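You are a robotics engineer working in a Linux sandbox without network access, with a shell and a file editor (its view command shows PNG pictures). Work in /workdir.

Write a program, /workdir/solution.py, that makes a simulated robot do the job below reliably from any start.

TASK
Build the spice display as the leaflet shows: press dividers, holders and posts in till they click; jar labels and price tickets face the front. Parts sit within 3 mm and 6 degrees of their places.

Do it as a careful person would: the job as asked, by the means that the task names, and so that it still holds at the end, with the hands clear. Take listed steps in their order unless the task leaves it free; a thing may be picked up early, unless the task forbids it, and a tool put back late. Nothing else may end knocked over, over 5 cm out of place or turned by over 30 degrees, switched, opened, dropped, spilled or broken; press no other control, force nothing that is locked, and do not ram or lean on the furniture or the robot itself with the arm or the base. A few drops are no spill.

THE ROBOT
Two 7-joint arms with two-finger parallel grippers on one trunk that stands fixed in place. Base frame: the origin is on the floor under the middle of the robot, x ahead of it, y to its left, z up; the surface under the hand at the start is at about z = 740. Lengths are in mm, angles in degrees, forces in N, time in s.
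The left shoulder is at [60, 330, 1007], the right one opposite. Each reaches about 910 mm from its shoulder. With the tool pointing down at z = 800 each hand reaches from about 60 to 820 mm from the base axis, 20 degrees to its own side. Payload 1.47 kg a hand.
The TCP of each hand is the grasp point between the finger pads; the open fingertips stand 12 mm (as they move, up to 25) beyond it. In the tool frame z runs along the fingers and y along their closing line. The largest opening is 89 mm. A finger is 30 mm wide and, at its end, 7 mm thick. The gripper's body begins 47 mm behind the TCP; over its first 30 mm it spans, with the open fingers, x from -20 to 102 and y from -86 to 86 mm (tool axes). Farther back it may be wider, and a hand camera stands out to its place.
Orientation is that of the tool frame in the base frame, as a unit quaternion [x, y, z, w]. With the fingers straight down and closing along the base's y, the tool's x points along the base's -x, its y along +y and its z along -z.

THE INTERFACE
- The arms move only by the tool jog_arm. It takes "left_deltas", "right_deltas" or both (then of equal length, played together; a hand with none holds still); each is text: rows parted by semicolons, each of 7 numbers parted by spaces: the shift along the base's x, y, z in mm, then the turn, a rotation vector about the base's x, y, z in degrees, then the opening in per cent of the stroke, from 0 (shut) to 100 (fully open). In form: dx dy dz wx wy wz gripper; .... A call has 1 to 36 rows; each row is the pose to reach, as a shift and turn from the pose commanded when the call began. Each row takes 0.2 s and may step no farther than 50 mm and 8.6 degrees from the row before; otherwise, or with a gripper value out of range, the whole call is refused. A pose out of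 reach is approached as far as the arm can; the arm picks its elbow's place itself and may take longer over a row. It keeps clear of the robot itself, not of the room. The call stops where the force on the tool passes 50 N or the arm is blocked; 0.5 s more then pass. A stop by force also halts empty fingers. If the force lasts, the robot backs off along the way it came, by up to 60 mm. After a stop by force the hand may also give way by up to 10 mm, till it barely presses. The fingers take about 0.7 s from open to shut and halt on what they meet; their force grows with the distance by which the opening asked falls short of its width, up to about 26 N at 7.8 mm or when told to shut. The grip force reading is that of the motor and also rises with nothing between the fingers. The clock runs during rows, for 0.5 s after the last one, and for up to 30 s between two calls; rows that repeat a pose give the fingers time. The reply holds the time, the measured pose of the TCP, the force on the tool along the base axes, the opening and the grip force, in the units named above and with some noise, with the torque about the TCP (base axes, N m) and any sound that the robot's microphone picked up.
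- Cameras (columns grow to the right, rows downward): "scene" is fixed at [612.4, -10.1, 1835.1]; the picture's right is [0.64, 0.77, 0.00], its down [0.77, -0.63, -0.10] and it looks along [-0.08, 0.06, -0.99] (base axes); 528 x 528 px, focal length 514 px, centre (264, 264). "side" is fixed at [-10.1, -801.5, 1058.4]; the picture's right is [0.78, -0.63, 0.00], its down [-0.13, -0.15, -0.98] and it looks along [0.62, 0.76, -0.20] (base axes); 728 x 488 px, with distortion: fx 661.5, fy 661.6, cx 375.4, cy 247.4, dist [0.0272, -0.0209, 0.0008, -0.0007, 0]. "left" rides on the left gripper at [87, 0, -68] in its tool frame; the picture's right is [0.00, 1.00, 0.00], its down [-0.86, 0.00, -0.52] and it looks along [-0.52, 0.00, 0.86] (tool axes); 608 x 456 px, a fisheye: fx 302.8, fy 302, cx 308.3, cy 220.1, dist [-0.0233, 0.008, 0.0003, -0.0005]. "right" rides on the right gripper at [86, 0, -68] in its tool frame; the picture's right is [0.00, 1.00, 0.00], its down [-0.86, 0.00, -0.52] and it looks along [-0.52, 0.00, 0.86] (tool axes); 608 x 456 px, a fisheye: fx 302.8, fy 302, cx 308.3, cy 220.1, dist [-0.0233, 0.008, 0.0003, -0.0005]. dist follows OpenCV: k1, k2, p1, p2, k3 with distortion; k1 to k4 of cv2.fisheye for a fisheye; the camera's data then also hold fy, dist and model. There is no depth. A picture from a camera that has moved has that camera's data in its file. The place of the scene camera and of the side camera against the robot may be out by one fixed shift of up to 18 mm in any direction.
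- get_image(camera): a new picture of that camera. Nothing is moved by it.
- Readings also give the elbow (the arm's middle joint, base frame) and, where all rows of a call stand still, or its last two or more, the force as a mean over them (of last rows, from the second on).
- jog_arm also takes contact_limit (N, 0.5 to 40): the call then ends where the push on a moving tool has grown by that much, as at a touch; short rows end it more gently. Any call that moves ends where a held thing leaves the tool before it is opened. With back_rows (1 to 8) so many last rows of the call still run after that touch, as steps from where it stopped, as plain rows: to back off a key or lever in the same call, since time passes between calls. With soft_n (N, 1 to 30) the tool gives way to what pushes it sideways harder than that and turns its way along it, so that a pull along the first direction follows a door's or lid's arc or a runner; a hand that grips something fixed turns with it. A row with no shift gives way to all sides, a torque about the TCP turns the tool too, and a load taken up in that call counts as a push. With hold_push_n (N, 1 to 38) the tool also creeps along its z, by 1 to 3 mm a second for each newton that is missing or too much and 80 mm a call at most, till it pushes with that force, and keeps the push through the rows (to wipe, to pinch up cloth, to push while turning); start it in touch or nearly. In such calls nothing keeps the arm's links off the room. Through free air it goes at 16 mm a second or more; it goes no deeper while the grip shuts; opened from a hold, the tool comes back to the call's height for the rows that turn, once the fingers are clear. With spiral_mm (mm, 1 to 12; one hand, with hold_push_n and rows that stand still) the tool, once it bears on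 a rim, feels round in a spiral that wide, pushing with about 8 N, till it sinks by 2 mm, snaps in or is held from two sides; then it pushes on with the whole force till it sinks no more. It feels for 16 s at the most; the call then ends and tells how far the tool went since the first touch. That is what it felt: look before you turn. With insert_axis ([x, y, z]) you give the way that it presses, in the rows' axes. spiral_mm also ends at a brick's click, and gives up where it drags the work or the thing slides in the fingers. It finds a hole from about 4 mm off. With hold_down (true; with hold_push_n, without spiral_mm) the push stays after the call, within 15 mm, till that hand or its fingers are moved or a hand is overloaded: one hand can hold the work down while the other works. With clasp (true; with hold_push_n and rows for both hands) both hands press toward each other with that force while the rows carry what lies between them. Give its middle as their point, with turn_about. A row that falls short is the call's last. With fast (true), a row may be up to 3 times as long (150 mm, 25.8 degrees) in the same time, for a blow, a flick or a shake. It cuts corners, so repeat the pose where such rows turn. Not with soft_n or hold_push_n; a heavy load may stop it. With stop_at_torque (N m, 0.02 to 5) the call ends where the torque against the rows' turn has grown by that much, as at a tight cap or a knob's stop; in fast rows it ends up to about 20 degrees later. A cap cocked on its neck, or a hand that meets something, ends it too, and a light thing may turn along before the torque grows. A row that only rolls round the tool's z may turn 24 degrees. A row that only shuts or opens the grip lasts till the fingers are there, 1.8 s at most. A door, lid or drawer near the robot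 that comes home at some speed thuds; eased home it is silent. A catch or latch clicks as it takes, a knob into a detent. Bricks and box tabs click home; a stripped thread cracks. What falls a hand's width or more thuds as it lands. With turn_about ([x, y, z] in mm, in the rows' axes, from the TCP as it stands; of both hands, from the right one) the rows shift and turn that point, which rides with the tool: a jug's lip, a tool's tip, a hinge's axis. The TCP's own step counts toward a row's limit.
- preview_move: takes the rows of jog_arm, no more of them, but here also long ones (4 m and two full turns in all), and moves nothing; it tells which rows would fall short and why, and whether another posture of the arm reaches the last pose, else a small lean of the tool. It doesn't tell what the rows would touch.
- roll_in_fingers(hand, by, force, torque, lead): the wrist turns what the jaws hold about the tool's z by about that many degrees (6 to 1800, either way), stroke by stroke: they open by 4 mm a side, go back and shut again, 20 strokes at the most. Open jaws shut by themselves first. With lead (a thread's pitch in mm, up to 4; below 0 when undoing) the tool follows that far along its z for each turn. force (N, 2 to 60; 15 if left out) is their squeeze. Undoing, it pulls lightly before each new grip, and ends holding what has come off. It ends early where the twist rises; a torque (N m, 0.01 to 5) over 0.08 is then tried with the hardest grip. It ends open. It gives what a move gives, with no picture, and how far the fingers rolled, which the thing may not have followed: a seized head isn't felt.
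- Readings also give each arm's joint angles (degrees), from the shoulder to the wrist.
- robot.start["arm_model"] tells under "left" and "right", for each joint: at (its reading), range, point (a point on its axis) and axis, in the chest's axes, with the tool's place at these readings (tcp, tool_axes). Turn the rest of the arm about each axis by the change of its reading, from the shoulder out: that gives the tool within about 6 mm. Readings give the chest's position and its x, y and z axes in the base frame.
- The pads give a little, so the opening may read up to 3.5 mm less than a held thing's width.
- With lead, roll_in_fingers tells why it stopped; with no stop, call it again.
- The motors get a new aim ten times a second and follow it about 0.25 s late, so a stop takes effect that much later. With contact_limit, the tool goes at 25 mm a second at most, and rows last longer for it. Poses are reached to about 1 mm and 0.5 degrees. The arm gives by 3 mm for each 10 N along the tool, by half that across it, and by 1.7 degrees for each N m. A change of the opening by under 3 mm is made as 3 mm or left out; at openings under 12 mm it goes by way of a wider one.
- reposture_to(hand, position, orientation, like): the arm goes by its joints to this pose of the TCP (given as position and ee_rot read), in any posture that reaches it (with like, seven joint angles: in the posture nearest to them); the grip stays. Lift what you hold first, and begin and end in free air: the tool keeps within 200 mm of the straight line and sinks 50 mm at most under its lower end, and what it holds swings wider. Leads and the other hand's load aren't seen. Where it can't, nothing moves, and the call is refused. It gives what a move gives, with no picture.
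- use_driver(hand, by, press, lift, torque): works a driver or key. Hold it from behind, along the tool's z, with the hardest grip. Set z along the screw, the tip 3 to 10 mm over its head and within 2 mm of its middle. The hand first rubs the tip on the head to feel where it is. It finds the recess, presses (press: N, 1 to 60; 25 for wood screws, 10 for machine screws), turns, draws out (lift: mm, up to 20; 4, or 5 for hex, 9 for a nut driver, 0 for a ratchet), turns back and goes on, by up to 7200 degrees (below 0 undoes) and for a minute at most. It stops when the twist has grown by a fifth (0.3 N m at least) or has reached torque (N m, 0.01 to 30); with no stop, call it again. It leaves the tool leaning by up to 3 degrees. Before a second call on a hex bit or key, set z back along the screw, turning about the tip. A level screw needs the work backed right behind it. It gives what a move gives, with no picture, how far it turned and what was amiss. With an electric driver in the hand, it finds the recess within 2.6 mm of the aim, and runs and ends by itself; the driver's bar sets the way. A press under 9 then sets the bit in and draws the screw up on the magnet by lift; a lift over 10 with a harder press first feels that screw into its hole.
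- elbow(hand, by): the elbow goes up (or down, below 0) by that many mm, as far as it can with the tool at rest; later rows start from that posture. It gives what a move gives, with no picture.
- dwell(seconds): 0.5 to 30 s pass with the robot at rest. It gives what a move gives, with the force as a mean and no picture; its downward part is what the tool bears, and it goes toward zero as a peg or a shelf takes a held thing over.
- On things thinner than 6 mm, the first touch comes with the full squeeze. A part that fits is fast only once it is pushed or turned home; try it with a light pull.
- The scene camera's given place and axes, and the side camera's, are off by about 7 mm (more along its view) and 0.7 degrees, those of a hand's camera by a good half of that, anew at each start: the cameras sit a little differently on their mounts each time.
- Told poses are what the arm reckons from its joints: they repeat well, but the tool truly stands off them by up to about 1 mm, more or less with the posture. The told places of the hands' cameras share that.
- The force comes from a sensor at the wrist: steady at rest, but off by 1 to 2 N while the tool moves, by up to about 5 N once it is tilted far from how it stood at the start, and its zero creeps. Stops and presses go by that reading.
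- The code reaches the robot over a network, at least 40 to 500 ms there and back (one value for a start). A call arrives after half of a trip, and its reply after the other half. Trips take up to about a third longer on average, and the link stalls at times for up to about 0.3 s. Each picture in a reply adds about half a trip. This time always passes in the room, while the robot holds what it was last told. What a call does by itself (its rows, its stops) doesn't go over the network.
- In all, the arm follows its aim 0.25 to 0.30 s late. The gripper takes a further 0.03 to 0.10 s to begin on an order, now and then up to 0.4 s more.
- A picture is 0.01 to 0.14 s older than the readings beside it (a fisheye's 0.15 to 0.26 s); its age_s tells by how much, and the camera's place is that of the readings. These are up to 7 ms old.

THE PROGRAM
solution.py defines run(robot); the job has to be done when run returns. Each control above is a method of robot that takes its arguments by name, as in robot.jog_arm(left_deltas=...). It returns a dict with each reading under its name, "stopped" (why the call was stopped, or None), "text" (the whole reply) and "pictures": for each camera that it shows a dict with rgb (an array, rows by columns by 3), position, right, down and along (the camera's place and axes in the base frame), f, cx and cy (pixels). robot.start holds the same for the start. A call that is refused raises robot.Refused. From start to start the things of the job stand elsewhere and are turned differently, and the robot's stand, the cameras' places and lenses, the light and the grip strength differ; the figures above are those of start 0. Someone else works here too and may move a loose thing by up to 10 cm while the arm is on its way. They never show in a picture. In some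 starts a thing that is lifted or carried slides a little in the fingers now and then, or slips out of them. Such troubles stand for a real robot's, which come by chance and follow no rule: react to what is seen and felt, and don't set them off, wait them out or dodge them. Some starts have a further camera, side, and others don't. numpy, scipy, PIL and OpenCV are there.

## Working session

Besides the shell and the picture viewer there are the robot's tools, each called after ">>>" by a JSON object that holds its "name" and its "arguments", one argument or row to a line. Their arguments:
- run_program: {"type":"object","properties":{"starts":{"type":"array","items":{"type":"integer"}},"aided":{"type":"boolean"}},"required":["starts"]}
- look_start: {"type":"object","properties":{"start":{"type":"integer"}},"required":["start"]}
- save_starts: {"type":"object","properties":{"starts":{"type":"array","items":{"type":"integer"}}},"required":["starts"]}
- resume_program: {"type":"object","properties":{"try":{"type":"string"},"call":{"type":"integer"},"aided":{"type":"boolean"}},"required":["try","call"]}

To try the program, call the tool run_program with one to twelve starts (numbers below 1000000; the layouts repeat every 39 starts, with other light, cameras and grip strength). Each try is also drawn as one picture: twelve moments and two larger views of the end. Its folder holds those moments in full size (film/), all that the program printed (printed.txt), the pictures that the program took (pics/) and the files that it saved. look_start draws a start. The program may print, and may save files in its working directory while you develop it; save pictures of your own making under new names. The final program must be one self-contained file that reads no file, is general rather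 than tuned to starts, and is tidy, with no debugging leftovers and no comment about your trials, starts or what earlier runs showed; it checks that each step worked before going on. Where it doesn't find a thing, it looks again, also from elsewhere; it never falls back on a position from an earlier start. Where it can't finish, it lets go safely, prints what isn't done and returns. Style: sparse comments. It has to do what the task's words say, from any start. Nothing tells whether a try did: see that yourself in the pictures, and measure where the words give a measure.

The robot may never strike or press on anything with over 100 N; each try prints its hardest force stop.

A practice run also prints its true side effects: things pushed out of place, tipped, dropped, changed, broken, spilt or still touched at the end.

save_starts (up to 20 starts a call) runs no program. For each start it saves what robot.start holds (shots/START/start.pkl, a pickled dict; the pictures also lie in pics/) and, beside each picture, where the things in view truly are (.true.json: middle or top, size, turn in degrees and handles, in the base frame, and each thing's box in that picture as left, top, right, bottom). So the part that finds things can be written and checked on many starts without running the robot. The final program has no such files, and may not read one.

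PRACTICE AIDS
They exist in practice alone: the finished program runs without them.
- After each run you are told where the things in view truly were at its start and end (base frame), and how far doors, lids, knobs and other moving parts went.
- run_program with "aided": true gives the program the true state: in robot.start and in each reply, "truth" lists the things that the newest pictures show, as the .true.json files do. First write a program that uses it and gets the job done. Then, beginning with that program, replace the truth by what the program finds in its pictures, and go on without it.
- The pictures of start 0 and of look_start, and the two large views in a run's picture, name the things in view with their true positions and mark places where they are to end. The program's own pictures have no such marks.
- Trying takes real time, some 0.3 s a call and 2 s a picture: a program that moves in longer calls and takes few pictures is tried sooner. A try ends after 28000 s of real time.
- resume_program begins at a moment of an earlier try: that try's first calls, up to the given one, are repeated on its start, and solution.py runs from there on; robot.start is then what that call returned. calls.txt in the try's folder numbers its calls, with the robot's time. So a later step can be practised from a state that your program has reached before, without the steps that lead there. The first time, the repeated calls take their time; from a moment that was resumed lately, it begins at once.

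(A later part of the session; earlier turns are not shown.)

```bash
cd /workdir; cat src/a_shapes.py src/b_vision.py
```

```text
"""Builds the spice display: dividers, posts, holders, tickets, back jars, front jars, sign.

Lengths are in mm. A pose is a 4x4 matrix. A part's frame has its origin in the middle of the face
it stands on, z up, and -x to the front of the finished display.
"""
import functools
import itertools

import cv2
import numpy as np
from scipy import ndimage
from scipy.optimize import least_squares
from scipy.spatial import cKDTree
from scipy.spatial.transform import Rotation

X, Y, Z = np.eye(3)
RNG = np.random.default_rng(0)


class Trouble(Exception):
    """A step did not work; the part has to be looked for and tried again."""


# ---------------------------------------------------------------- geometry

def unit(v):
    v = np.asarray(v, float)
    return v / (np.linalg.norm(v, axis=-1, keepdims=True) + 1e-12)


def norm(v):
    return np.linalg.norm(v, axis=-1)


def turn(axis, degrees):
    return Rotation.from_rotvec(np.radians(degrees) * np.asarray(axis, float)).as_matrix()


def rotvec(R):
    return Rotation.from_matrix(R[:3, :3]).as_rotvec(degrees=True)


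def pose(p=(0, 0, 0), R=None):
    T = np.eye(4)
    T[:3, 3] = p
    if R is not None:
        T[:3, :3] = R
    return T


def flat(x, y, z, yaw=0.0):
    return pose((x, y, z), turn(Z, yaw))


def inv(T):
    return pose(-T[:3, :3].T @ T[:3, 3], T[:3, :3].T)


def moved(T, points):
    return np.asarray(points, float) @ T[:3, :3].T + T[:3, 3]


def shifted(T, d):
    return pose(T[:3, 3] + d, T[:3, :3])


def yaw_of(T):
    return np.degrees(np.arctan2(T[1, 0] - T[0, 1], T[0, 0] + T[1, 1]))


def angle(a, b):
    return np.degrees(np.arccos(np.clip(unit(a) @ unit(b), -1, 1)))


def wrap(degrees):
    return (degrees + 180) % 360 - 180


def heading(degrees):
    a = np.radians(degrees)
    return np.stack([np.cos(a), np.sin(a), np.zeros_like(a)], -1)


def tool_axes(yaw, pitch=0.0):
    """Fingers down, camera looking toward the heading yaw; pitch swings the fingers that way."""
    return turn(Z, yaw) @ turn(Y, 180 - pitch)


# ---------------------------------------------------------------- shapes

class Prism:
    """A convex outline drawn out along one axis, with samples of its edges and faces."""

    def __init__(self, outline, lo, hi, axis=2, seen=True):
        a = np.asarray(outline, float)
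        order = np.roll([0, 1, 2], axis + 1)
        lift = lambda q, h: np.c_[q, np.broadcast_to(h, len(q))][:, order]
        side = np.roll(a, -1, 0) - a
        out = lift(unit(side[:, ::-1] * [1, -1]), 0)
        up = np.eye(3)[axis]
        self.seen = seen
        self.corners = np.r_[lift(a, lo), lift(a, hi)]
        self.normals = np.r_[out, [up, -up]]
        self.offsets = (self.corners @ self.normals.T).max(0)
        self.lines = []
        n = len(a)
        for i in range(n):
            j = (i + 1) % n
            self.lines.append((self.corners[i], self.corners[j], out[i], -up))
            self.lines.append((self.corners[n + i], self.corners[n + j], out[i], up))
            self.lines.append((self.corners[i], self.corners[n + i], out[i], out[i - 1]))
        self.plan = a, lo, hi, lift, out, up
        self.frame = np.concatenate([np.linspace(p, q, int(norm(q - p) // 30) + 2) for p, q, _, _ in self.lines])

    def skin(self, step):
        """Points on the faces with their normals and areas."""
        a, lo, hi, lift, out, up = self.plan
        ticks = lambda p, q: p + (q - p) * (np.arange(m := max(1, round((q - p) / step))) + .5) / m
        run = np.r_[0, np.cumsum(norm(np.roll(a, -1, 0) - a))]
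        s, h = [g.ravel() for g in np.meshgrid(ticks(0, max(run[-1], 6 * step)), ticks(lo, hi))]
        s = s * run[-1] / max(run[-1], 6 * step)
        ring = np.stack([np.interp(s, run, np.r_[a[:, k], a[0, k]]) for k in (0, 1)], 1)
        parts = [(lift(ring, h), out[np.searchsorted(run, s) - 1], run[-1] * (hi - lo))]
        grid = np.stack(np.meshgrid(*map(ticks, a.min(0), a.max(0))), -1).reshape(-1, 2)
        grid = grid[(lift(grid, lo) @ out.T <= self.offsets[:-2]).all(1)]
        area = cv2.contourArea(a.astype(np.float32))
        parts += [(lift(grid, h), np.tile(n, (len(grid), 1)), area) for h, n in ((hi, up), (lo, -up))]
        return np.concatenate([np.c_[p, n, np.full(len(p), w / len(p))] for p, n, w in parts])


def box(x, y, z, seen=True):
    x, y, z = [(-v, v) if np.isscalar(v) else sorted(v) for v in (x, y, z)]
    return Prism([(x[0], y[0]), (x[1], y[0]), (x[1], y[1]), (x[0], y[1])], *z, seen=seen)


def rod(radius, lo, hi, x=0, y=0, seen=True):
    n = 32 if radius > 12 else 16
    return Prism(heading(np.arange(n) * 360 / n)[:, :2] * radius * 1.004 + (x, y), lo, hi, seen=seen)


class Shape:
    """A union of prisms."""

    def __init__(self, prisms, step=4.0, marks=()):
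        self.normals = np.concatenate([p.normals for p in prisms])
        self.offsets = np.concatenate([p.offsets for p in prisms])
        self.first = np.cumsum([0] + [len(p.offsets) for p in prisms[:-1]])
        self.corners = np.concatenate([p.corners for p in prisms])
        self.prisms = prisms
        self.lo, self.hi = self.corners.min(0), self.corners.max(0)
        self.centre, self.radius = (self.lo + self.hi) / 2, norm(self.hi - self.lo) / 2
        edges, rims = [], []
        for lines, seen in [(p.lines, p.seen) for p in prisms] + [(marks, True)]:
            for a, b, n1, n2 in lines:
                length = norm(b - a)
                m = max(1, round(length / step))
                points = a + (b - a) * ((np.arange(m) + .5) / m)[:, None]
                rims.append(points)
                if seen:
                    edges.append(np.c_[points, np.tile(np.r_[(b - a) / length, n1, n2, length / m], (m, 1))])
        edges = np.concatenate(edges)
        self.edges = edges[self.distance(edges[:, :3]) > -.2]
        skin = np.concatenate([p.skin(step) for p in prisms])
        self.skin = skin[self.distance(skin[:, :3] + .3 * skin[:, 3:6]) > 0]
        points = np.concatenate([self.corners] + rims + [self.skin[:, :3]])
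        self.points = points[np.unique(np.round(points / (.8 * step)), axis=0, return_index=True)[1]]

    def distance(self, points):
        """Negative inside; outside, never more than the true distance."""
        return np.maximum.reduceat(points @ self.normals.T - self.offsets, self.first, axis=1).min(1)

    def hides(self, eye, points, grow=0.0, short=1.0):
        """Whether the line from the eye to a little short of each point passes through the shape."""
        d = points - eye
        slope = d @ self.normals.T
        slope[abs(slope) < 1e-9] = 1e-9
        t = (self.offsets + grow - self.normals @ eye) / slope
        enter = np.maximum.reduceat(np.where(slope < 0, t, 0), self.first, axis=1)
        leave = np.minimum.reduceat(np.where(slope > 0, t, (1 - short / norm(d))[:, None]), self.first, axis=1)
        return (np.maximum(enter, 0) < leave).any(1)


def drawn(corners, normal):
    """A closed line on a face."""
    corners = np.array(corners, float)
    return [(a, b, normal, normal) for a, b in zip(corners, np.roll(corners, 1, 0))]


def divider_outline():
    arc = heading(np.linspace(0, 90, 5))[:, :2] * 10
    return np.r_[[(0, -50)], arc[::-1] * (1, -1) + (30, -40), arc + (30, 40), [(0, 50)]]


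# The kit, and its places as the leaflet's plan shows them.
TABLE_TO_MAT, TABLE_TO_BASE = 12, 18
PAINTED_FROM = {'jar': 67, 'ticket': 22}
FLOORS = ('base', 'parts mat', 'jar mat')
PAINTS = {'base': 'white', 'parts mat': 'blue', 'jar mat': 'blue', 'leaflet': 'pale', 'divider': 'dark', 'post': 'any',
          'holder': 'pale', 'sign': 'green'}
COLOURS, LANES, LABEL = ('red', 'yellow', 'green'), (58, 0, -58), 79
DIVIDER_PLACES = [(-8, y, 0) for y in (87, 29, -29, -87)]
POST_PLACES = [(68, y, 0) for y in (80, -80)]
HOLDER_X, JAR_ROWS, SIGN_PLACE, TICKET_Z = -70, (21, -31), (68, 0, 115), 2
HOLES = np.array([(HOLDER_X, y + d, 3.7) for y in LANES for d in (-16, 16)]
                 + [(x + d, y, 3.7) for x, y, _ in DIVIDER_PLACES for d in (-34, 34)]
                 + [(x, y, 4.7) for x, y, _ in POST_PLACES])
MAT_DIVIDERS = [(-80, y, 0) for y in (78, 26, -26, -78)]
MAT_POSTS = [(118.5, y, 10) for y in (60, -60)]
MAT_HOLDERS = [(15, y, 0) for y in (82, 0, -82)]
MAT_TICKETS = [(-100, y, 0) for y in (80, 0, -80)]

SHAPES = {
    'base': Shape([box(85, 110, (-16, 0)), box((48, 54), 100, (0, 20))], 6,
                  [line for x, y, r in HOLES for line in drawn(heading(np.arange(12) * 30) * r * 1.02 + (x, y, 0), Z)]),
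    'parts mat': Shape([box(145, 120, (-12, 0))] + [rod(10.5, 0, 34, x, y) for x, y, _ in MAT_POSTS], 8),
    'jar mat': Shape([box(145, 120, (-12, 0))] + [box((x - 1, x + 1), 110, (0, 10)) for x in (-103, -97)], 8),
    'leaflet': Shape([Prism([(0, 0), (257, 148.5), (0, 185)], -210, 210, axis=1)], 12),
    'divider': Shape([Prism(divider_outline(), -2.5, 2.5, axis=1), box(50, 4.5, (0, 2))]
                     + [rod(3.3, -8, 0, x, 0) for x in (-34, 34)]),
    'post': Shape([rod(6.5, 0, 115), rod(3.7, 115, 133), rod(4.3, -10, 0)]),
    'holder': Shape([box((3.5, 4.5), 23, (2, 20)), box((-4.5, -3.5), 23, (2, 20)), box(6, 23, (0, 2)),
                     box(6, (23, 26), (0, 20)), box(6, (-26, -23), (0, 20))]
                    + [rod(3.3, -8, 0, 0, y) for y in (-16, 16)], 3),
    'ticket': Shape([box(1, 22, (0, 36))], 3, drawn([(-1, 19.4, 2.6), (-1, 19.4, 22), (-1, -19.4, 22), (-1, -19.4, 2.6)], -X)),
    'jar': Shape([rod(22.3, 0, 67), rod(23, 67, 84)], 5),
    'sign': Shape([box(6, 74, (0, 55)), rod(9, 0, 55, 0, 80), rod(9, 0, 55, 0, -80)], 5),
}


class Thing:
    """A part or fixture, and where it is believed to be (None while that is unknown)."""

    def __init__(self, kind, where=None, colour=None, shape=None):
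        self.kind, self.pose, self.colour = kind, where, colour
        self.shape = shape or SHAPES[kind]
        self.paint, self.placed = colour or PAINTS.get(kind), False
        self.last, self.views = None, []

    def __str__(self):
        return f'{self.colour} {self.kind}' if self.colour else self.kind

    @property
    def centre(self):
        return moved(self.pose, self.shape.centre)

    def distance(self, points, within=40.0):
        """The least distance of the points from the thing, if it is under within."""
        q = moved(inv(self.pose), points)
        q = q[((q > self.shape.lo - within) & (q < self.shape.hi + within)).all(1)]
        return min(self.shape.distance(q).min(), within) if len(q) else within


def fingertip(gap):
    """How far the fingertips stand beyond the TCP at this opening."""
    return np.interp(gap, [0, 13, 30, 49, 70, 89], [25, 25, 24, 22, 18, 12])


@functools.cache
def gripper(gap, camera=True):
    """The hand in the tool frame, at a whole number of mm of opening."""
    tip, h = fingertip(gap), gap / 2
    knee = np.interp(gap, [0, 49, 89], [-34, -44, -60])
    prisms = [box(28, 52, (-90, -46)), box(37, 52, (-160, -90)), box((-60, -33), 22, (-122, -82))]
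    if camera:
        prisms += [box((76, 113), 14, (-101, -65)), Prism([(-127, 37), (-115, 37), (-88, 85), (-98, 88)], -5, 5, axis=1)]
    for s in (-1, 1):
        link = np.array([(h + 2, tip - 42), (h + 2, -46), (h + 44, knee - 22), (h + 52, knee - 8),
                         (h + 48, knee), (h + 14, tip - 42)]) * (s, 1)
        hull = cv2.convexHull(link.astype(np.float32))[:, 0]
        prisms += [box(16, (s * h, s * (h + 7)), (tip - 11, tip)),
                   box(16, (s * h, s * (h + 13)), (tip - 42, tip - 11)), Prism(hull, -15, 15, axis=0)]
    return Shape(prisms, 5)


# ---------------------------------------------------------------- pictures

class View:
    """A picture, its camera's place, and the robot's parts that may hide things in it."""

    def __init__(self, picture):
        u, _, vt = np.linalg.svd(np.array([picture[k] for k in ('right', 'down', 'along')], float).T)
        self.pose = pose(picture['position'], u @ vt)
        self.rgb = np.asarray(picture['rgb'], np.uint8)
        self.f = np.array([picture['f'], picture.get('fy', picture['f'])], float)
        self.c = np.array([picture['cx'], picture['cy']], float)
        self.fisheye = np.r_[picture['dist'][3::-1], 1] if picture.get('model') == 'fisheye' else None
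        self.white, self.blockers, self.maps = np.full(3, 170.0), [], {}

    @property
    def eye(self):
        return self.pose[:3, 3]

    def project(self, points):
        q = (points - self.eye) @ self.pose[:3, :3]
        if self.fisheye is None:
            return q[..., :2] / np.maximum(q[..., 2:], 1) * self.f + self.c
        r = norm(q[..., :2]) + 1e-9
        t = np.minimum(np.arctan2(r, q[..., 2]), 1.8)
        return q[..., :2] * (t * np.polyval(self.fisheye, t * t) / r)[..., None] * self.f + self.c

    def rays(self, uv):
        xy = (uv - self.c) / self.f
        r = t = norm(xy) + 1e-9
        if self.fisheye is not None:
            for _ in range(5):
                t = r / np.polyval(self.fisheye, t * t)
            xy = xy * (np.tan(t) / r)[..., None]
        return unit(np.concatenate([xy, np.ones_like(xy[..., :1])], -1)) @ self.pose[:3, :3].T

    def on_level(self, uv, z):
        d = self.rays(uv)
        return self.eye + d * ((z - self.eye[2]) / np.minimum(d[..., 2], -1e-3))[..., None]

    def inside(self, uv, border=3):
        ok = ((uv > border) & (uv < np.array(self.rgb.shape[1::-1]) - 1 - border)).all(-1)
        return ok if self.fisheye is None else ok & (norm((uv - self.c) / self.f) < 1.04)


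def sample(image, uv):
    flat_uv = np.asarray(uv, np.float32).reshape(-1, 2)
    padded = np.resize(flat_uv, (len(flat_uv) // 512 + 1, 512, 2))
    values = cv2.remap(image, padded, None, cv2.INTER_LINEAR, borderMode=cv2.BORDER_REPLICATE)
    return values.reshape(-1, *image.shape[2:])[:len(flat_uv)].reshape(uv.shape[:-1] + image.shape[2:])


def unhidden(eye, points, things, grow=0.0):
    free = np.ones(len(points), bool)
    d = points - eye
    for thing in things:
        to_centre = thing.centre - eye
        nearest = d * np.clip(d @ to_centre / (d * d).sum(1), 0, 1)[:, None]
        test = free & (norm(nearest - to_centre) < thing.shape.radius + grow)
        if test.any():
            T = inv(thing.pose)
            free[test] = ~thing.shape.hides(moved(T, eye), moved(T, points[test]), grow, 2.5 + 2 * grow)
    return free


# ---------------------------------------------------------------- the base's holes

HOLE_POINTS = HOLES * (1, 1, 0)


def dark_spots(view):
    """Middles of small round spots that are much darker than a bright surround."""
    grey = view.rgb.astype(np.float32).mean(2)
    disc = cv2.getStructuringElement(cv2.MORPH_ELLIPSE, (9, 9) if view.fisheye is None else (25, 25))
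    surround = cv2.morphologyEx(cv2.GaussianBlur(grey, (0, 0), 1), cv2.MORPH_CLOSE, disc)
    depth = 1 - cv2.GaussianBlur(grey, (0, 0), .6) / np.maximum(surround, 1)
    labels, _ = ndimage.label((depth > .3) & (surround > .55 * np.percentile(grey, 90)))
    spots = []
    for i, window in enumerate(ndimage.find_objects(labels), 1):
        mask = labels[window] == i
        if 2 < mask.sum() < 450 and mask.mean() > .5 and max(mask.shape) < 2.6 * min(mask.shape):
            weight = mask * np.minimum(depth[window] - .3, .1)
            spots.append(np.add(ndimage.center_of_mass(weight), [s.start for s in window])[::-1])
    return np.reshape(spots, (-1, 2))


def match_holes(view, z):
    """The base pose at height z that puts most of its holes on dark spots, and how many."""
    spots = view.on_level(dark_spots(view), z)
    spots = spots[norm(spots - view.eye) < 1500]
    best = 0, None
    for yaw in np.arange(-60, 60.1, 1.5):
        votes = (spots[:, None] - HOLE_POINTS @ turn(Z, yaw).T).reshape(-1, 3)
        for near in sorted(cKDTree(votes).query_ball_point(votes, 5.5), key=len)[-1:]:
            score = len(near) - norm(votes[near].std(0)) / 5
            if score > best[0]:
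                best = score, flat(*votes[near].mean(0), yaw)
    return best


def calibrate(sets, base):
    """Each camera's place on its hand and the base's pose, from sets of views of different turn and tilt.

    Also tells how many views of each set showed the holes.
    """
    views = [(k, view) for k, views in enumerate(sets) for view in views]
    told = [inv(views[0].anchor) @ views[0].pose for views in sets]
    rims = (HOLE_POINTS[:, None] + 5 * heading(np.arange(4) * 90)).reshape(-1, 3)
    spots, pairs = [dark_spots(view) for _, view in views], []
    weights = np.r_[np.zeros(4), np.tile([.03] * 3 + [.4] * 3, len(sets)), np.full(3 * len(views), .4)]

    def unpack(x):
        return base @ flat(*x[:4]), [M @ pose(m[:3], turn(m[3:], 1)) for M, m in zip(told, x[4:].reshape(-1, 6))]

    def holes(x):
        B, mounts = unpack(x[:4 + 6 * len(sets)])
        for (k, view), sag in zip(views, x[4 + 6 * len(sets):].reshape(-1, 3)):
            view.pose = shifted(view.anchor @ mounts[k], sag)
            yield view.project(moved(B, HOLE_POINTS))

    def paired(view, B, uv, seen, limit):
        whole = unhidden(view.eye, moved(B, rims), view.blockers + [Thing('base', B)]).reshape(-1, 4).all(1)
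        return pair_up(np.where(whole[:, None], uv, -99), seen, limit)

    def misses(x):
        return np.concatenate([(uv[i] - seen).ravel() for uv, (i, seen) in zip(holes(x), pairs)] + [x * weights])

    for (_, view), seen in zip(views, spots):
        count, own = match_holes(view, base[2, 3])
        limit = 7 * (count > 5 and norm(own[:3, 3] - base[:3, 3]) < 60)
        own = own if limit else base
        pairs.append(paired(view, own, view.project(moved(own, HOLE_POINTS)), seen, limit))
    x = np.zeros(len(weights))
    for limit in (3, 1.2, 1.0):
        x = least_squares(misses, x, loss='soft_l1', f_scale=.3).x
        B, mounts = unpack(x[:4 + 6 * len(sets)])
        pairs = [paired(view, B, uv, seen, limit) for (_, view), uv, seen in zip(views, holes(x), spots)]
    note('calibrated', x[4:4 + 6 * len(sets)], [len(i) for i, _ in pairs], misses(x).std())  #dev
    return B, mounts, [sum(len(i) >= 6 for (j, _), (i, _) in zip(views, pairs) if j == k) for k in range(len(sets))]


def pair_up(expected, seen, limit):
    if not len(seen):
        return np.zeros(0, int), np.zeros((0, 2))
    distance, index = cKDTree(seen).query(expected)
    return np.flatnonzero(distance < limit), seen[index[distance < limit]]


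def plate_colour(views, base):
    points = moved(base, [(x, y, 0) for x in (-56, -25, -8, 8) for y in range(-95, 96, 10)])
    colours = np.concatenate([sample(view.rgb, uv[view.inside(uv) & unhidden(view.eye, points, view.blockers, 3)])
                              for view in views for uv in [view.project(points)]]).astype(float)
    return np.median(colours[colours.sum(1) >= np.median(colours.sum(1))], 0)
```

```bash
cd /workdir; cat src/b_vision2.py src/b_vision3.py
```

```text
# ---------------------------------------------------------------- colour

def soft(x, edge, width):
    return .5 + .5 * np.tanh((x - edge) / width)


def logs(view):
    if 'logs' not in view.maps:
        blurred = cv2.GaussianBlur(view.rgb.astype(np.float32), (0, 0), .7)
        view.maps['logs'] = np.log((blurred + 6) / (view.white + 6)).astype(np.float32)
    return view.maps['logs']


def likeness(view, paint):
    """For each pixel, from 0 to 1, how like that paint it is; the base plate counts as white."""
    if paint not in view.maps:
        L = cv2.GaussianBlur(logs(view), (0, 0), .6)
        a, b, light = L[..., 0] - L[..., 1], L[..., 1] - L[..., 2], L.mean(2)
        grey = lambda width: soft(-abs(a + b + .03), -width, .06) * soft(-abs(a - b), -.22, .06)
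        view.maps[paint] = {
            'red': lambda: soft(a, .48, .1),
            'yellow': lambda: soft(b, .62, .12) * soft(-abs(a - .2), -.25, .08),
            'green': lambda: soft(b - a, .42, .1) * soft(-a, .2, .08),
            'blue': lambda: soft(-a - b, .31, .06) * soft(-b, .07, .05) * soft(light, -1.75, .15),
            'wood': lambda: soft(a + b, .28, .07) * soft(-abs(b - a - .1), -.22, .06) * soft(-b, -.52, .08) * soft(light, -1.5, .2),
            'white': lambda: grey(.2) * soft(light, -.6, .15),
            'pale': lambda: grey(.22) * soft(light, -1.15, .15),
            'dark': lambda: np.maximum(grey(.34) * soft(-light, 1.1, .15), soft(-light, 1.7, .15) * soft(-abs(a - b), -.3, .1)),
            'ground': lambda: np.maximum(likeness(view, 'blue'), likeness(view, 'wood')),
            'any': lambda: 1 - likeness(view, 'ground'),
        }[paint]().astype(np.float32)
    return view.maps[paint]


def covered(view, things, grow=2):
    """The pixels that the things take up."""
    mask = np.zeros(view.rgb.shape[:2], np.uint8)
    for thing in things:
        for prism in thing.shape.prisms:
            points = moved(thing.pose, prism.frame)
            ahead = unit(points - view.eye) @ view.pose[:3, 2]
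            if ahead.max() > .3:
                uv = view.project(points[ahead > -.1])
                cv2.fillConvexPoly(mask, cv2.convexHull(np.round(uv).astype(np.int32)), 1)
    return cv2.dilate(mask, np.ones((2 * grow + 1,) * 2, np.uint8)) > 0


def evidence(view, paint, others):
    """For each pixel: up to 1 for the paint, down to -1 for bare table, mat or base, 0 on other known things."""
    base = covered(view, [t for t in others if t.kind == 'base'], 1)
    if paint == 'blue':
        E = likeness(view, 'blue') - likeness(view, 'wood')
    else:
        E = likeness(view, paint) - np.maximum(likeness(view, 'ground'), base * likeness(view, 'white'))
    if paint in ('pale', 'any'):
        E[base] = 0
    E[covered(view, [t for t in others if t.kind not in FLOORS] + view.blockers)] = 0
    if 'valid' not in view.maps:
        view.maps['valid'] = view.inside(np.stack(np.indices(E.shape)[::-1], -1), 1)
    return E * view.maps['valid']


def nudged(T, centre, frame, twists):
    """Poses T after each shift and turn (about centre), given in the axes of frame."""
    R = Rotation.from_rotvec(twists[:, 3:] @ frame.T, degrees=True).as_matrix()
    poses = np.tile(np.eye(4), (len(twists), 1, 1))
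    poses[:, :3, :3] = R @ T[:3, :3]
    poses[:, :3, 3] = centre + twists[:, :3] @ frame.T + R @ (T[:3, 3] - centre)
    return poses


def maximise(score, size, rounds=7, count=200):
    """Cross-entropy search round 0, with a first spread of 1."""
    mean, root = np.zeros(size), np.eye(size)
    for _ in range(rounds):
        trials = mean + RNG.standard_normal((count, size)) @ root
        trials[0] = mean
        values = score(trials)
        best = trials[np.argsort(-values)[:count // 10]]
        root = np.linalg.cholesky(.75 * np.cov(best.T).reshape(size, size) + .25 * root.T @ root).T
        mean = best[:5].mean(0)
    return mean


class Blotch:
    """Judges poses of a thing by the colours that its faces would cover."""

    def __init__(self, thing, views, others):
        self.thing, self.views = thing, views
        skin = thing.shape.skin
        keep = np.random.default_rng(1).permutation(len(skin))[:260]
        self.skin, self.area = skin[keep], skin[keep, 6] * len(skin) / len(keep)
        self.main = self.skin[:, 2] > PAINTED_FROM.get(thing.kind, -99)
        self.maps = [[evidence(view, paint, others) for paint in (thing.paint, 'any')[:2 - self.main.all()]] for view in views]

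    def __call__(self, poses):
        """For each pose, the area that speaks for it less that against, and the whole area in sight."""
        R = poses[:, :3, :3].transpose(0, 2, 1)
        points, normals = self.skin[:, :3] @ R + poses[:, None, :3, 3], self.skin[:, 3:6] @ R
        score = whole = 0
        for view, maps in zip(self.views, self.maps):
            facing = np.maximum((unit(view.eye - points) * normals).sum(2), 0) * self.area * np.where(self.main, 1, .15)
            uv = view.project(points)
            E = np.where(self.main, sample(maps[0], uv), sample(maps[-1], uv))
            score, whole = score + (facing * E).sum(1), whole + (facing * abs(E)).sum(1)
        return score / len(self.views), whole / len(self.views)

    def share(self, T):
        """From -1 to 1: how far the colours agree with that pose; near 0 also where little of it is seen."""
        score, whole = self(T[None])
        return score[0] / (whole[0] + .02 * self.area.sum())

    def spill(self, T):
        """How much of the thing's paint lies close round it, as with a patch of something larger."""
        there = [Thing(self.thing.kind, T)]
        rings = [maps[0][covered(view, there, 7) & ~covered(view, there, 3)] for view, maps in zip(self.views, self.maps)]
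        ring = np.concatenate(rings)
        return np.maximum(ring, 0).sum() / (abs(ring).sum() + 1)

    def improve(self, T, spread):
        centre, spread = moved(T, self.thing.shape.centre), np.array(spread, float)
        poses = lambda x: nudged(T, centre, np.eye(3), x * spread)
        pull = .001 * self.area.sum()
        return poses(maximise(lambda x: self(poses(x))[0] - pull * (x * x).sum(1), 6, count=120)[None])[0]


# ---------------------------------------------------------------- edges

class Outline:
    """The edges of a thing that a view should show, and the image edges found across each of them."""

    def __init__(self, thing, T, view, others, moves, reach):
        edges = thing.shape.edges
        eye = moved(inv(T), view.eye)
        towards = eye - edges[:, :3]
        first, second = (edges[:, 6:9] * towards).sum(1) > 0, (edges[:, 9:12] * towards).sum(1) > 0
        bend = (edges[:, 6:9] * edges[:, 9:12]).sum(1)
        keep = (first != second) | (first & second & ((bend < .8) | (bend > .9999)))
        keep[keep] = ~thing.shape.hides(eye, edges[keep, :3], -.15)
        points = moved(T, edges[:, :3])
        keep[keep] = view.inside(view.project(points[keep]), 5)
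        keep[keep] = unhidden(view.eye, points[keep], others, .3) & unhidden(view.eye, points[keep], view.blockers, 1.5)
        edges, points, rim = edges[keep], points[keep], (first != second)[keep]
        self.uv = uv = view.project(points)
        along = view.project(points + edges[:, 3:6] @ T[:3, :3].T) - uv
        self.weight = np.minimum(norm(along) * edges[:, 12], 8) / 4 * np.where(rim, 1, .6)
        along = unit(along)
        across = along[:, ::-1] * (1, -1)
        outward = view.project(points + (edges[:, 6:9] + edges[:, 9:12]) @ T[:3, :3].T) - uv
        across *= np.where((across * outward).sum(1) < 0, -1, 1)[:, None]
        self.slopes = np.stack([((view.project(moved(U, edges[:, :3])) - uv) * across).sum(1) for U in moves], 1) * 20
        steps = np.arange(-reach - 2, reach + 2.1, .5)
        line = uv[:, None] + across[:, None] * steps[:, None]
        profile = sum(sample(logs(view), line + along[:, None] * t) for t in (-2, -.7, .7, 2)) / 4
        change = norm(profile[:, 2:] - profile[:, :-2])
        before, here, after = change[:, :-2], change[:, 1:-1], change[:, 2:]
        strength = np.where((here > before) & (here >= after), here ** 2 / (here ** 2 + .003 + .25 * here), 0) ** .7
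        if thing.paint not in ('any', 'pale') or thing.kind == 'holder':
            inner = sample(likeness(view, thing.paint), line[:, 2:-2] - 1.5 * across[:, None])
            painted = rim & (edges[:, 2] > PAINTED_FROM.get(thing.kind, -99) - 1)
            strength *= np.where(painted[:, None], .45 + .75 * inner, 1)
        place = steps[2:-2] + .25 * (before - after) / np.minimum(before - 2 * here + after, -1e-9)
        best = np.argsort(-strength, 1)[:, :6]
        self.found, self.strength = np.take_along_axis(place, best, 1), np.take_along_axis(strength, best, 1)


def fit(thing, views, others, spread, frame=np.eye(3), start=None, riders=()):
    """Lays the edges of the thing, and of riders fixed to it, on those in the views.

    spread tells how far off it may be, in mm and degrees along and about the frame's axes.
    Returns the pose, the share of the edges that was met, and the length of edge in sight (px).
    """
    start = thing.pose if start is None else start
    centre = moved(start, thing.shape.centre)
    basis = np.diag(np.array(spread, float))[np.array(spread) > 0]
    at = lambda x: nudged(start, centre, frame, np.atleast_2d(x) @ basis)
    x, size = np.zeros(len(basis)), len(basis)
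    pixels = max(view.f[0] / norm(centre - view.eye) for view in views)
    wide = 2.2 * pixels * np.hypot(max(spread[:3]), np.radians(max(spread[3:])) * thing.shape.radius * .7)
    for scale, blur in ((1, 1.3), (.3, .9), (0, .7)):
        reach = int(np.clip(wide * scale + 3, 4, 30))
        outlines = [Outline(one, at(x)[0] @ link, view, [t for t in others if t is not one], at(x + np.eye(size) / 20) @ link, reach)
                    for one, link in [(thing, np.eye(4))] + [(r, inv(thing.pose) @ r.pose) for r in riders] for view in views]
        weight, slopes, found, strength = (np.concatenate([getattr(o, name) for o in outlines])
                                           for name in ('weight', 'slopes', 'found', 'strength'))
        if weight.sum() < 4:
            return start, 0.0, 0.0
        step = np.zeros(size)
        if scale:
            grid = np.arange(-reach - 3, reach + 3.1, .5)
            table = (strength[..., None] * np.exp(-.5 * ((grid - found[..., None]) / blur) ** 2)).max(1)
            rows = np.arange(len(table))

            def score(trials):
                index = np.clip(np.round((trials * scale @ slopes.T - grid[0]) * 2), 0, len(grid) - 1).astype(int)
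                return table[rows, index] @ weight - .5 * ((x + trials * scale) ** 2).sum(1)

            step = scale * maximise(score, size, count=500)
        for _ in range(6):
            miss = found - (slopes @ step)[:, None]
            pull = strength * np.exp(-.5 * (miss / blur) ** 2)
            pick = np.arange(len(miss)), pull.argmax(1)
            w = weight * pull[pick] / blur ** 2
            step += np.linalg.solve(slopes.T @ (w[:, None] * slopes) + np.eye(size), slopes.T @ (w * miss[pick]) - x - step)
        x = x + step
    met = weight @ (np.minimum(strength / .25, 1) * np.exp(-.5 * (miss / .9) ** 2)).max(1) / weight.sum()
    note('fit', thing, start, at(x)[0], met, 4 * weight.sum(), [view.id for view in views])  #dev
    return at(x)[0], met, 4 * weight.sum()


# ---------------------------------------------------------------- print

def paper(view, points, normals, others):
    """How much like white paper a face looks at those points, and how much each reading counts."""
    uv = view.project(points)
    facing = np.clip((unit(view.eye - points) * normals).sum(1) - .15, 0, 1)
    seen = view.inside(uv) & (facing > 0)
    seen[seen] = unhidden(view.eye, points[seen], others + view.blockers, 1.5)
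    L = sample(logs(view), uv)
    tint = np.hypot(L[:, 0] - L[:, 1], L[:, 1] - L[:, 2] - .03)
    return soft(-tint, -.19, .07), facing * seen * 200 / norm(view.eye - points)


def label_turn(jar, T, views, others):
    """The turn about the jar's axis that brings its front onto the label's middle, and how clearly that is seen."""
    degrees = np.arange(0, 360, 2.)
    normals = np.repeat(heading(degrees + 180), 7, 0)
    points = normals * 22.3 + np.tile(np.linspace(20, 40, 7), len(degrees))[:, None] * Z
    spread = lambda values, kernel: kernel[(np.arange(180) - np.arange(180)[:, None]) % 180] @ values
    off = abs(wrap(degrees))
    whole = edge = 0
    for view in views:
        white, weight = paper(view, moved(T, points), normals @ T[:3, :3].T, others)
        whole = whole + spread(((white - .5) * weight).reshape(-1, 7).sum(1), np.where(off < LABEL, 1., -1.))
        white, weight = white.reshape(-1, 7), weight.reshape(-1, 7)
        rise = ((np.roll(white, -1, 0) - np.roll(white, 1, 0)) * np.minimum(np.roll(weight, -1, 0), np.roll(weight, 1, 0)) ** 2).sum(1)
        edge = edge + spread(rise, -np.sign(wrap(degrees)) * np.exp(-.5 * ((off - LABEL) / 3) ** 2))
    score = whole / 5 + 2 * edge
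    i = score.argmax()
    before, here, after = score[[i - 1, i, (i + 1) % 180]]
    best = degrees[i] + (before - after) / min(before - 2 * here + after, -1e-9)
    return wrap(best), here - score[abs(wrap(degrees - best)) > 12].max()


def upright_print(thing, T, views, others):
    """Of the poses that give a ticket or the sign the same outline as T, the one that matches its print, and how clearly."""
    low, high = (5, 19), (25, 33)
    if thing.kind == 'sign':
        low, high = (34, 43), (12, 21)
    grid = np.array([(y, z) for y in np.linspace(-.6, .6, 17) * thing.shape.hi[1] for z in np.linspace(0, 1, 5)])
    middle, depth = pose(thing.shape.centre), 6 if thing.kind == 'sign' else 1
    options = []
    for R in [np.eye(3), turn(X, 180)] + [turn(Y, 180), turn(Z, 180)] * (thing.kind == 'ticket'):
        U, score = T @ middle @ pose(R=R) @ inv(middle), 0
        for view, side, band in itertools.product(views, (-1, 1), (low, high)):
            points = np.c_[np.full(len(grid), side * depth), grid[:, 0], np.interp(grid[:, 1], (0, 1), band)]
            white, weight = paper(view, moved(U, points), side * U[:3, 0], others)
            score += ((white - .3) * weight).sum() * (band is low and (side < 0 or thing.kind == 'sign'))
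        options.append((score, U))
    options.sort(key=lambda option: -option[0])
    return options[0][1], options[0][0] - options[1][0]


def lane_colours(leaflet, views, others):
    """The colours of the three lanes from the left, as the leaflet's plan shows them; None if it is unclear."""
    face = leaflet.pose @ pose(R=turn(Y, 30))
    points = moved(face, [(-1, y + d, z) for y in (-81, -104.5, -128) for d in (-3, 0, 3) for z in (28, 34, 40, 46, 52)])
    votes = np.zeros((3, 3))
    for view in views:
        uv = view.project(points)
        seen = view.inside(uv) & unhidden(view.eye, points, others + view.blockers, 2)
        L = sample(logs(view), uv)
        a, b = L[:, 0] - L[:, 1], L[:, 1] - L[:, 2]
        votes += (seen * np.array([a > .3, (b > .5) & (abs(a - .1) < .2), a < -.15])).reshape(3, 3, -1).sum(2)
    order = votes.argmax(0)
    note('lanes', votes.ravel())  #dev
    return [COLOURS[i] for i in order] if len(set(order)) == 3 and votes.max(0).min() > 8 else None


# ---------------------------------------------------------------- search

# The axes of a part that can point up when it is at rest, each with the turns that look different.
RESTS = {'divider': [(Z, 180), (Y, 360)], 'post': [(Z, 1), (X, 360)], 'ticket': [(Z, 180), (X, 360)],
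         'holder': [(Z, 180), (X, 360), (-Z, 180), (Y, 360)], 'jar': [(Z, 1), (X, 360), (-Z, 1)], 'sign': [(Z, 180), (X, 180)]}
ROUND = ('jar', 'post')


def floor_under(point, things, table):
    for thing in things:
        if thing.kind in FLOORS and (abs(moved(inv(thing.pose), point)[:2]) < thing.shape.hi[:2]).all():
            return thing.pose[2, 3]
    return table


def level_map(views, maps, centre, reach, step):
    """The mean of the views' maps on the level of centre, and the points it was taken at."""
    ticks = np.arange(-reach, reach + 1, step)
    grid = centre + np.stack(np.meshgrid(ticks, ticks, [0], indexing='ij'), -1)[:, :, 0]
    return sum(sample(E, view.project(grid)) for view, E in zip(views, maps)) / len(views), grid


def guesses(blotch, others, table, centre, reach):
    """Poses at rest, within reach of centre, wherever a patch of the thing's colour could be it."""
    shape, kind, poses = blotch.thing.shape, blotch.thing.kind, []
    painted = shape.skin[shape.skin[:, 2] > PAINTED_FROM.get(kind, -99), :3].mean(0)
    ring = abs(norm(np.stack(np.indices((91, 91)), -1) - 45) * 3 - min(shape.radius, 60) - 15) < 10
    for up, period in RESTS[kind]:
        R = turn(X, 180) if up[2] < 0 else turn(np.cross(up, Z), 90)
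        height = (R @ painted)[2] - (shape.corners @ up).min()
        E, grid = level_map(blotch.views, [m[0] for m in blotch.maps], np.r_[centre[:2], table + 8 + height], reach + 90, 3)
        E = (cv2.GaussianBlur(E, (0, 0), np.sort(shape.hi - shape.lo)[1] / 13)
             - 2 * cv2.filter2D(np.maximum(E, 0), -1, ring / ring.sum()))
        tops = np.argwhere((E == ndimage.maximum_filter(E, 7)) & (norm((grid - centre)[..., :2]) < reach))
        for i, j in sorted(tops, key=lambda top: -E[tuple(top)])[:8]:
            point = np.r_[grid[i, j, :2], floor_under(grid[i, j], others, table) + height]
            poses += [flat(*point, yaw) @ pose(-R @ painted, R) for yaw in range(0, period, 15)]
    return np.reshape(poses, (-1, 4, 4))


def at_rest(thing, T, others, table):
    """The nearest pose in which the thing lies or stands flat on what is under it."""
    up = max((axis * s for axis, _ in RESTS[thing.kind] for s in (1, -1)), key=lambda axis: T[2, :3] @ axis)
    if thing.kind in ROUND and abs(T[2, 2]) < .7:
        up = unit(T[2, :3] * (1, 1, 0))
    R = Rotation.align_vectors([Z], [T[:3, :3] @ up])[0].as_matrix() @ T[:3, :3]
    centre = moved(T, thing.shape.centre)
    U = pose(centre - R @ thing.shape.centre, R)
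    U[2, 3] = floor_under(centre, others, table) - (thing.shape.corners @ up).min()
    return U


class Sighting:
    """A thing fitted to the views from a first guess, with how far the pictures bear it out."""

    def __init__(self, blotch, others, start, spread):
        if blotch.thing.kind in ROUND and start[2, 2] > .9:
            spread = (*spread[:5], 0)
        self.pose, self.met, self.length = fit(blotch.thing, blotch.views, others, spread, start=start)
        self.share, self.spill = blotch.share(self.pose), blotch.spill(self.pose)
        self.worth = self.met + .5 * self.share - .6 * self.spill - 15 / (self.length + 15)
        note('sight', blotch.thing, self.pose, self.met, self.length, self.share, self.spill, self.worth)  #dev


def best_of(blotch, others, poses, count, per_place):
    """Sightings from the likeliest few of the poses that differ from each other."""
    shape, chosen = blotch.thing.shape, []
    score, whole = blotch(poses)
    for T in poses[np.argsort(-score / np.sqrt(whole + 1))]:
        near = [U for U in chosen if norm(moved(U, shape.centre) - moved(T, shape.centre)) < shape.radius]
        if len(chosen) < count and len(near) < per_place and all(norm(rotvec(T @ inv(U))) > 40 for U in near):
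            chosen.append(T)
    chosen = [blotch.improve(T, (5 + shape.radius / 10,) * 2 + (2, 1, 1, 8)) for T in chosen]
    return [Sighting(blotch, others, T, (2.5, 2.5, 1.5, 1.5, 1.5, 4)) for T in chosen if blotch.share(T) > 0]


def search(thing, views, others, table, centre, reach):
    """The best sighting of the thing within reach of centre, or None."""
    blotch, worth = Blotch(thing, views, others), lambda sighting: sighting.worth
    found = []
    for count, per_place in ((5, 2), (6, 6)):
        if len(poses := guesses(blotch, others, table, centre, reach)):
            found += best_of(blotch, others, poses, count, per_place)
        if not found:
            return None
        centre, reach = moved(max(found, key=worth).pose, thing.shape.centre), thing.shape.radius * .6
    wide = 3 + thing.shape.radius / 15
    for _ in range(2):
        found.append(Sighting(blotch, others, max(found, key=worth).pose, (wide, wide, 3, 4, 4, 4)))
    best = max(found, key=worth)
    resting = Sighting(blotch, others, at_rest(thing, best.pose, others, table), (2, 2, .3, .3, .3, 3))
    return resting if resting.worth > best.worth - .05 else best


def find_mats(views, base, table):
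    """Rough places of the blue mats, taken to face roughly the way that the base does."""
    E, grid = level_map(views, [evidence(view, 'blue', [base]) for view in views], np.r_[base.pose[:2, 3], table + TABLE_TO_MAT], 700, 5)
    best = []
    for yaw in yaw_of(base.pose) + np.arange(-60, 61, 3):
        x, y = (np.stack(np.indices((101, 101)) * 5. - 250, -1) @ turn(Z, yaw)[:2, :2]).transpose(2, 0, 1)
        outside = np.maximum(abs(x) - 145, abs(y) - 120)
        S = cv2.filter2D(E, -1, ((outside < 0) * 1. - (abs(outside - 15) < 15)).astype(np.float32), borderType=cv2.BORDER_CONSTANT)
        best += [(S[i, j], flat(*grid[i, j], yaw)) for i, j in np.argwhere((S == ndimage.maximum_filter(S, 41)) & (S > 500))]
    mats = []
    for _, T in sorted(best, key=lambda option: -option[0]):
        if all(norm((T - U)[:3, 3]) > 220 for U in mats):
            mats.append(T)
    return mats[:2]


def find_leaflet(views, others, base, table):
    """The leaflet behind the base: a pale face that rises from bare table."""
    leaflet = Thing('leaflet')
    poses = np.array([base.pose @ flat(x, y, table - base.pose[2, 3], yaw) for x in range(100, 400, 12)
                      for y in range(-300, 301, 20) for yaw in range(-32, 33, 4)])
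    face = [(.58 * z, y, z) for z in (8, 20, 45, 80) for y in np.linspace(-195, 195, 9)]
    beside = [(x, y, 0) for x in (-10, -25) for y in np.linspace(-195, 195, 9)] + [(x, y, 0) for x in (0, 20, 40) for y in (-235, 235)]
    points = np.array(face + beside) @ poses[:, :3, :3].transpose(0, 2, 1) + poses[:, None, :3, 3]
    signs = np.r_[np.ones(len(face)), np.full(len(beside), -1.5)]
    score = sum(sample(evidence(view, 'pale', others), view.project(points)) @ signs for view in views)
    fits = [fit(leaflet, views, others, (8, 14, 0, 0, 0, 2), start=T) for T in poses[np.argsort(-score)[:4]]]
    leaflet.pose, met, _ = max(fits, key=lambda result: result[1])
    return leaflet, met
```

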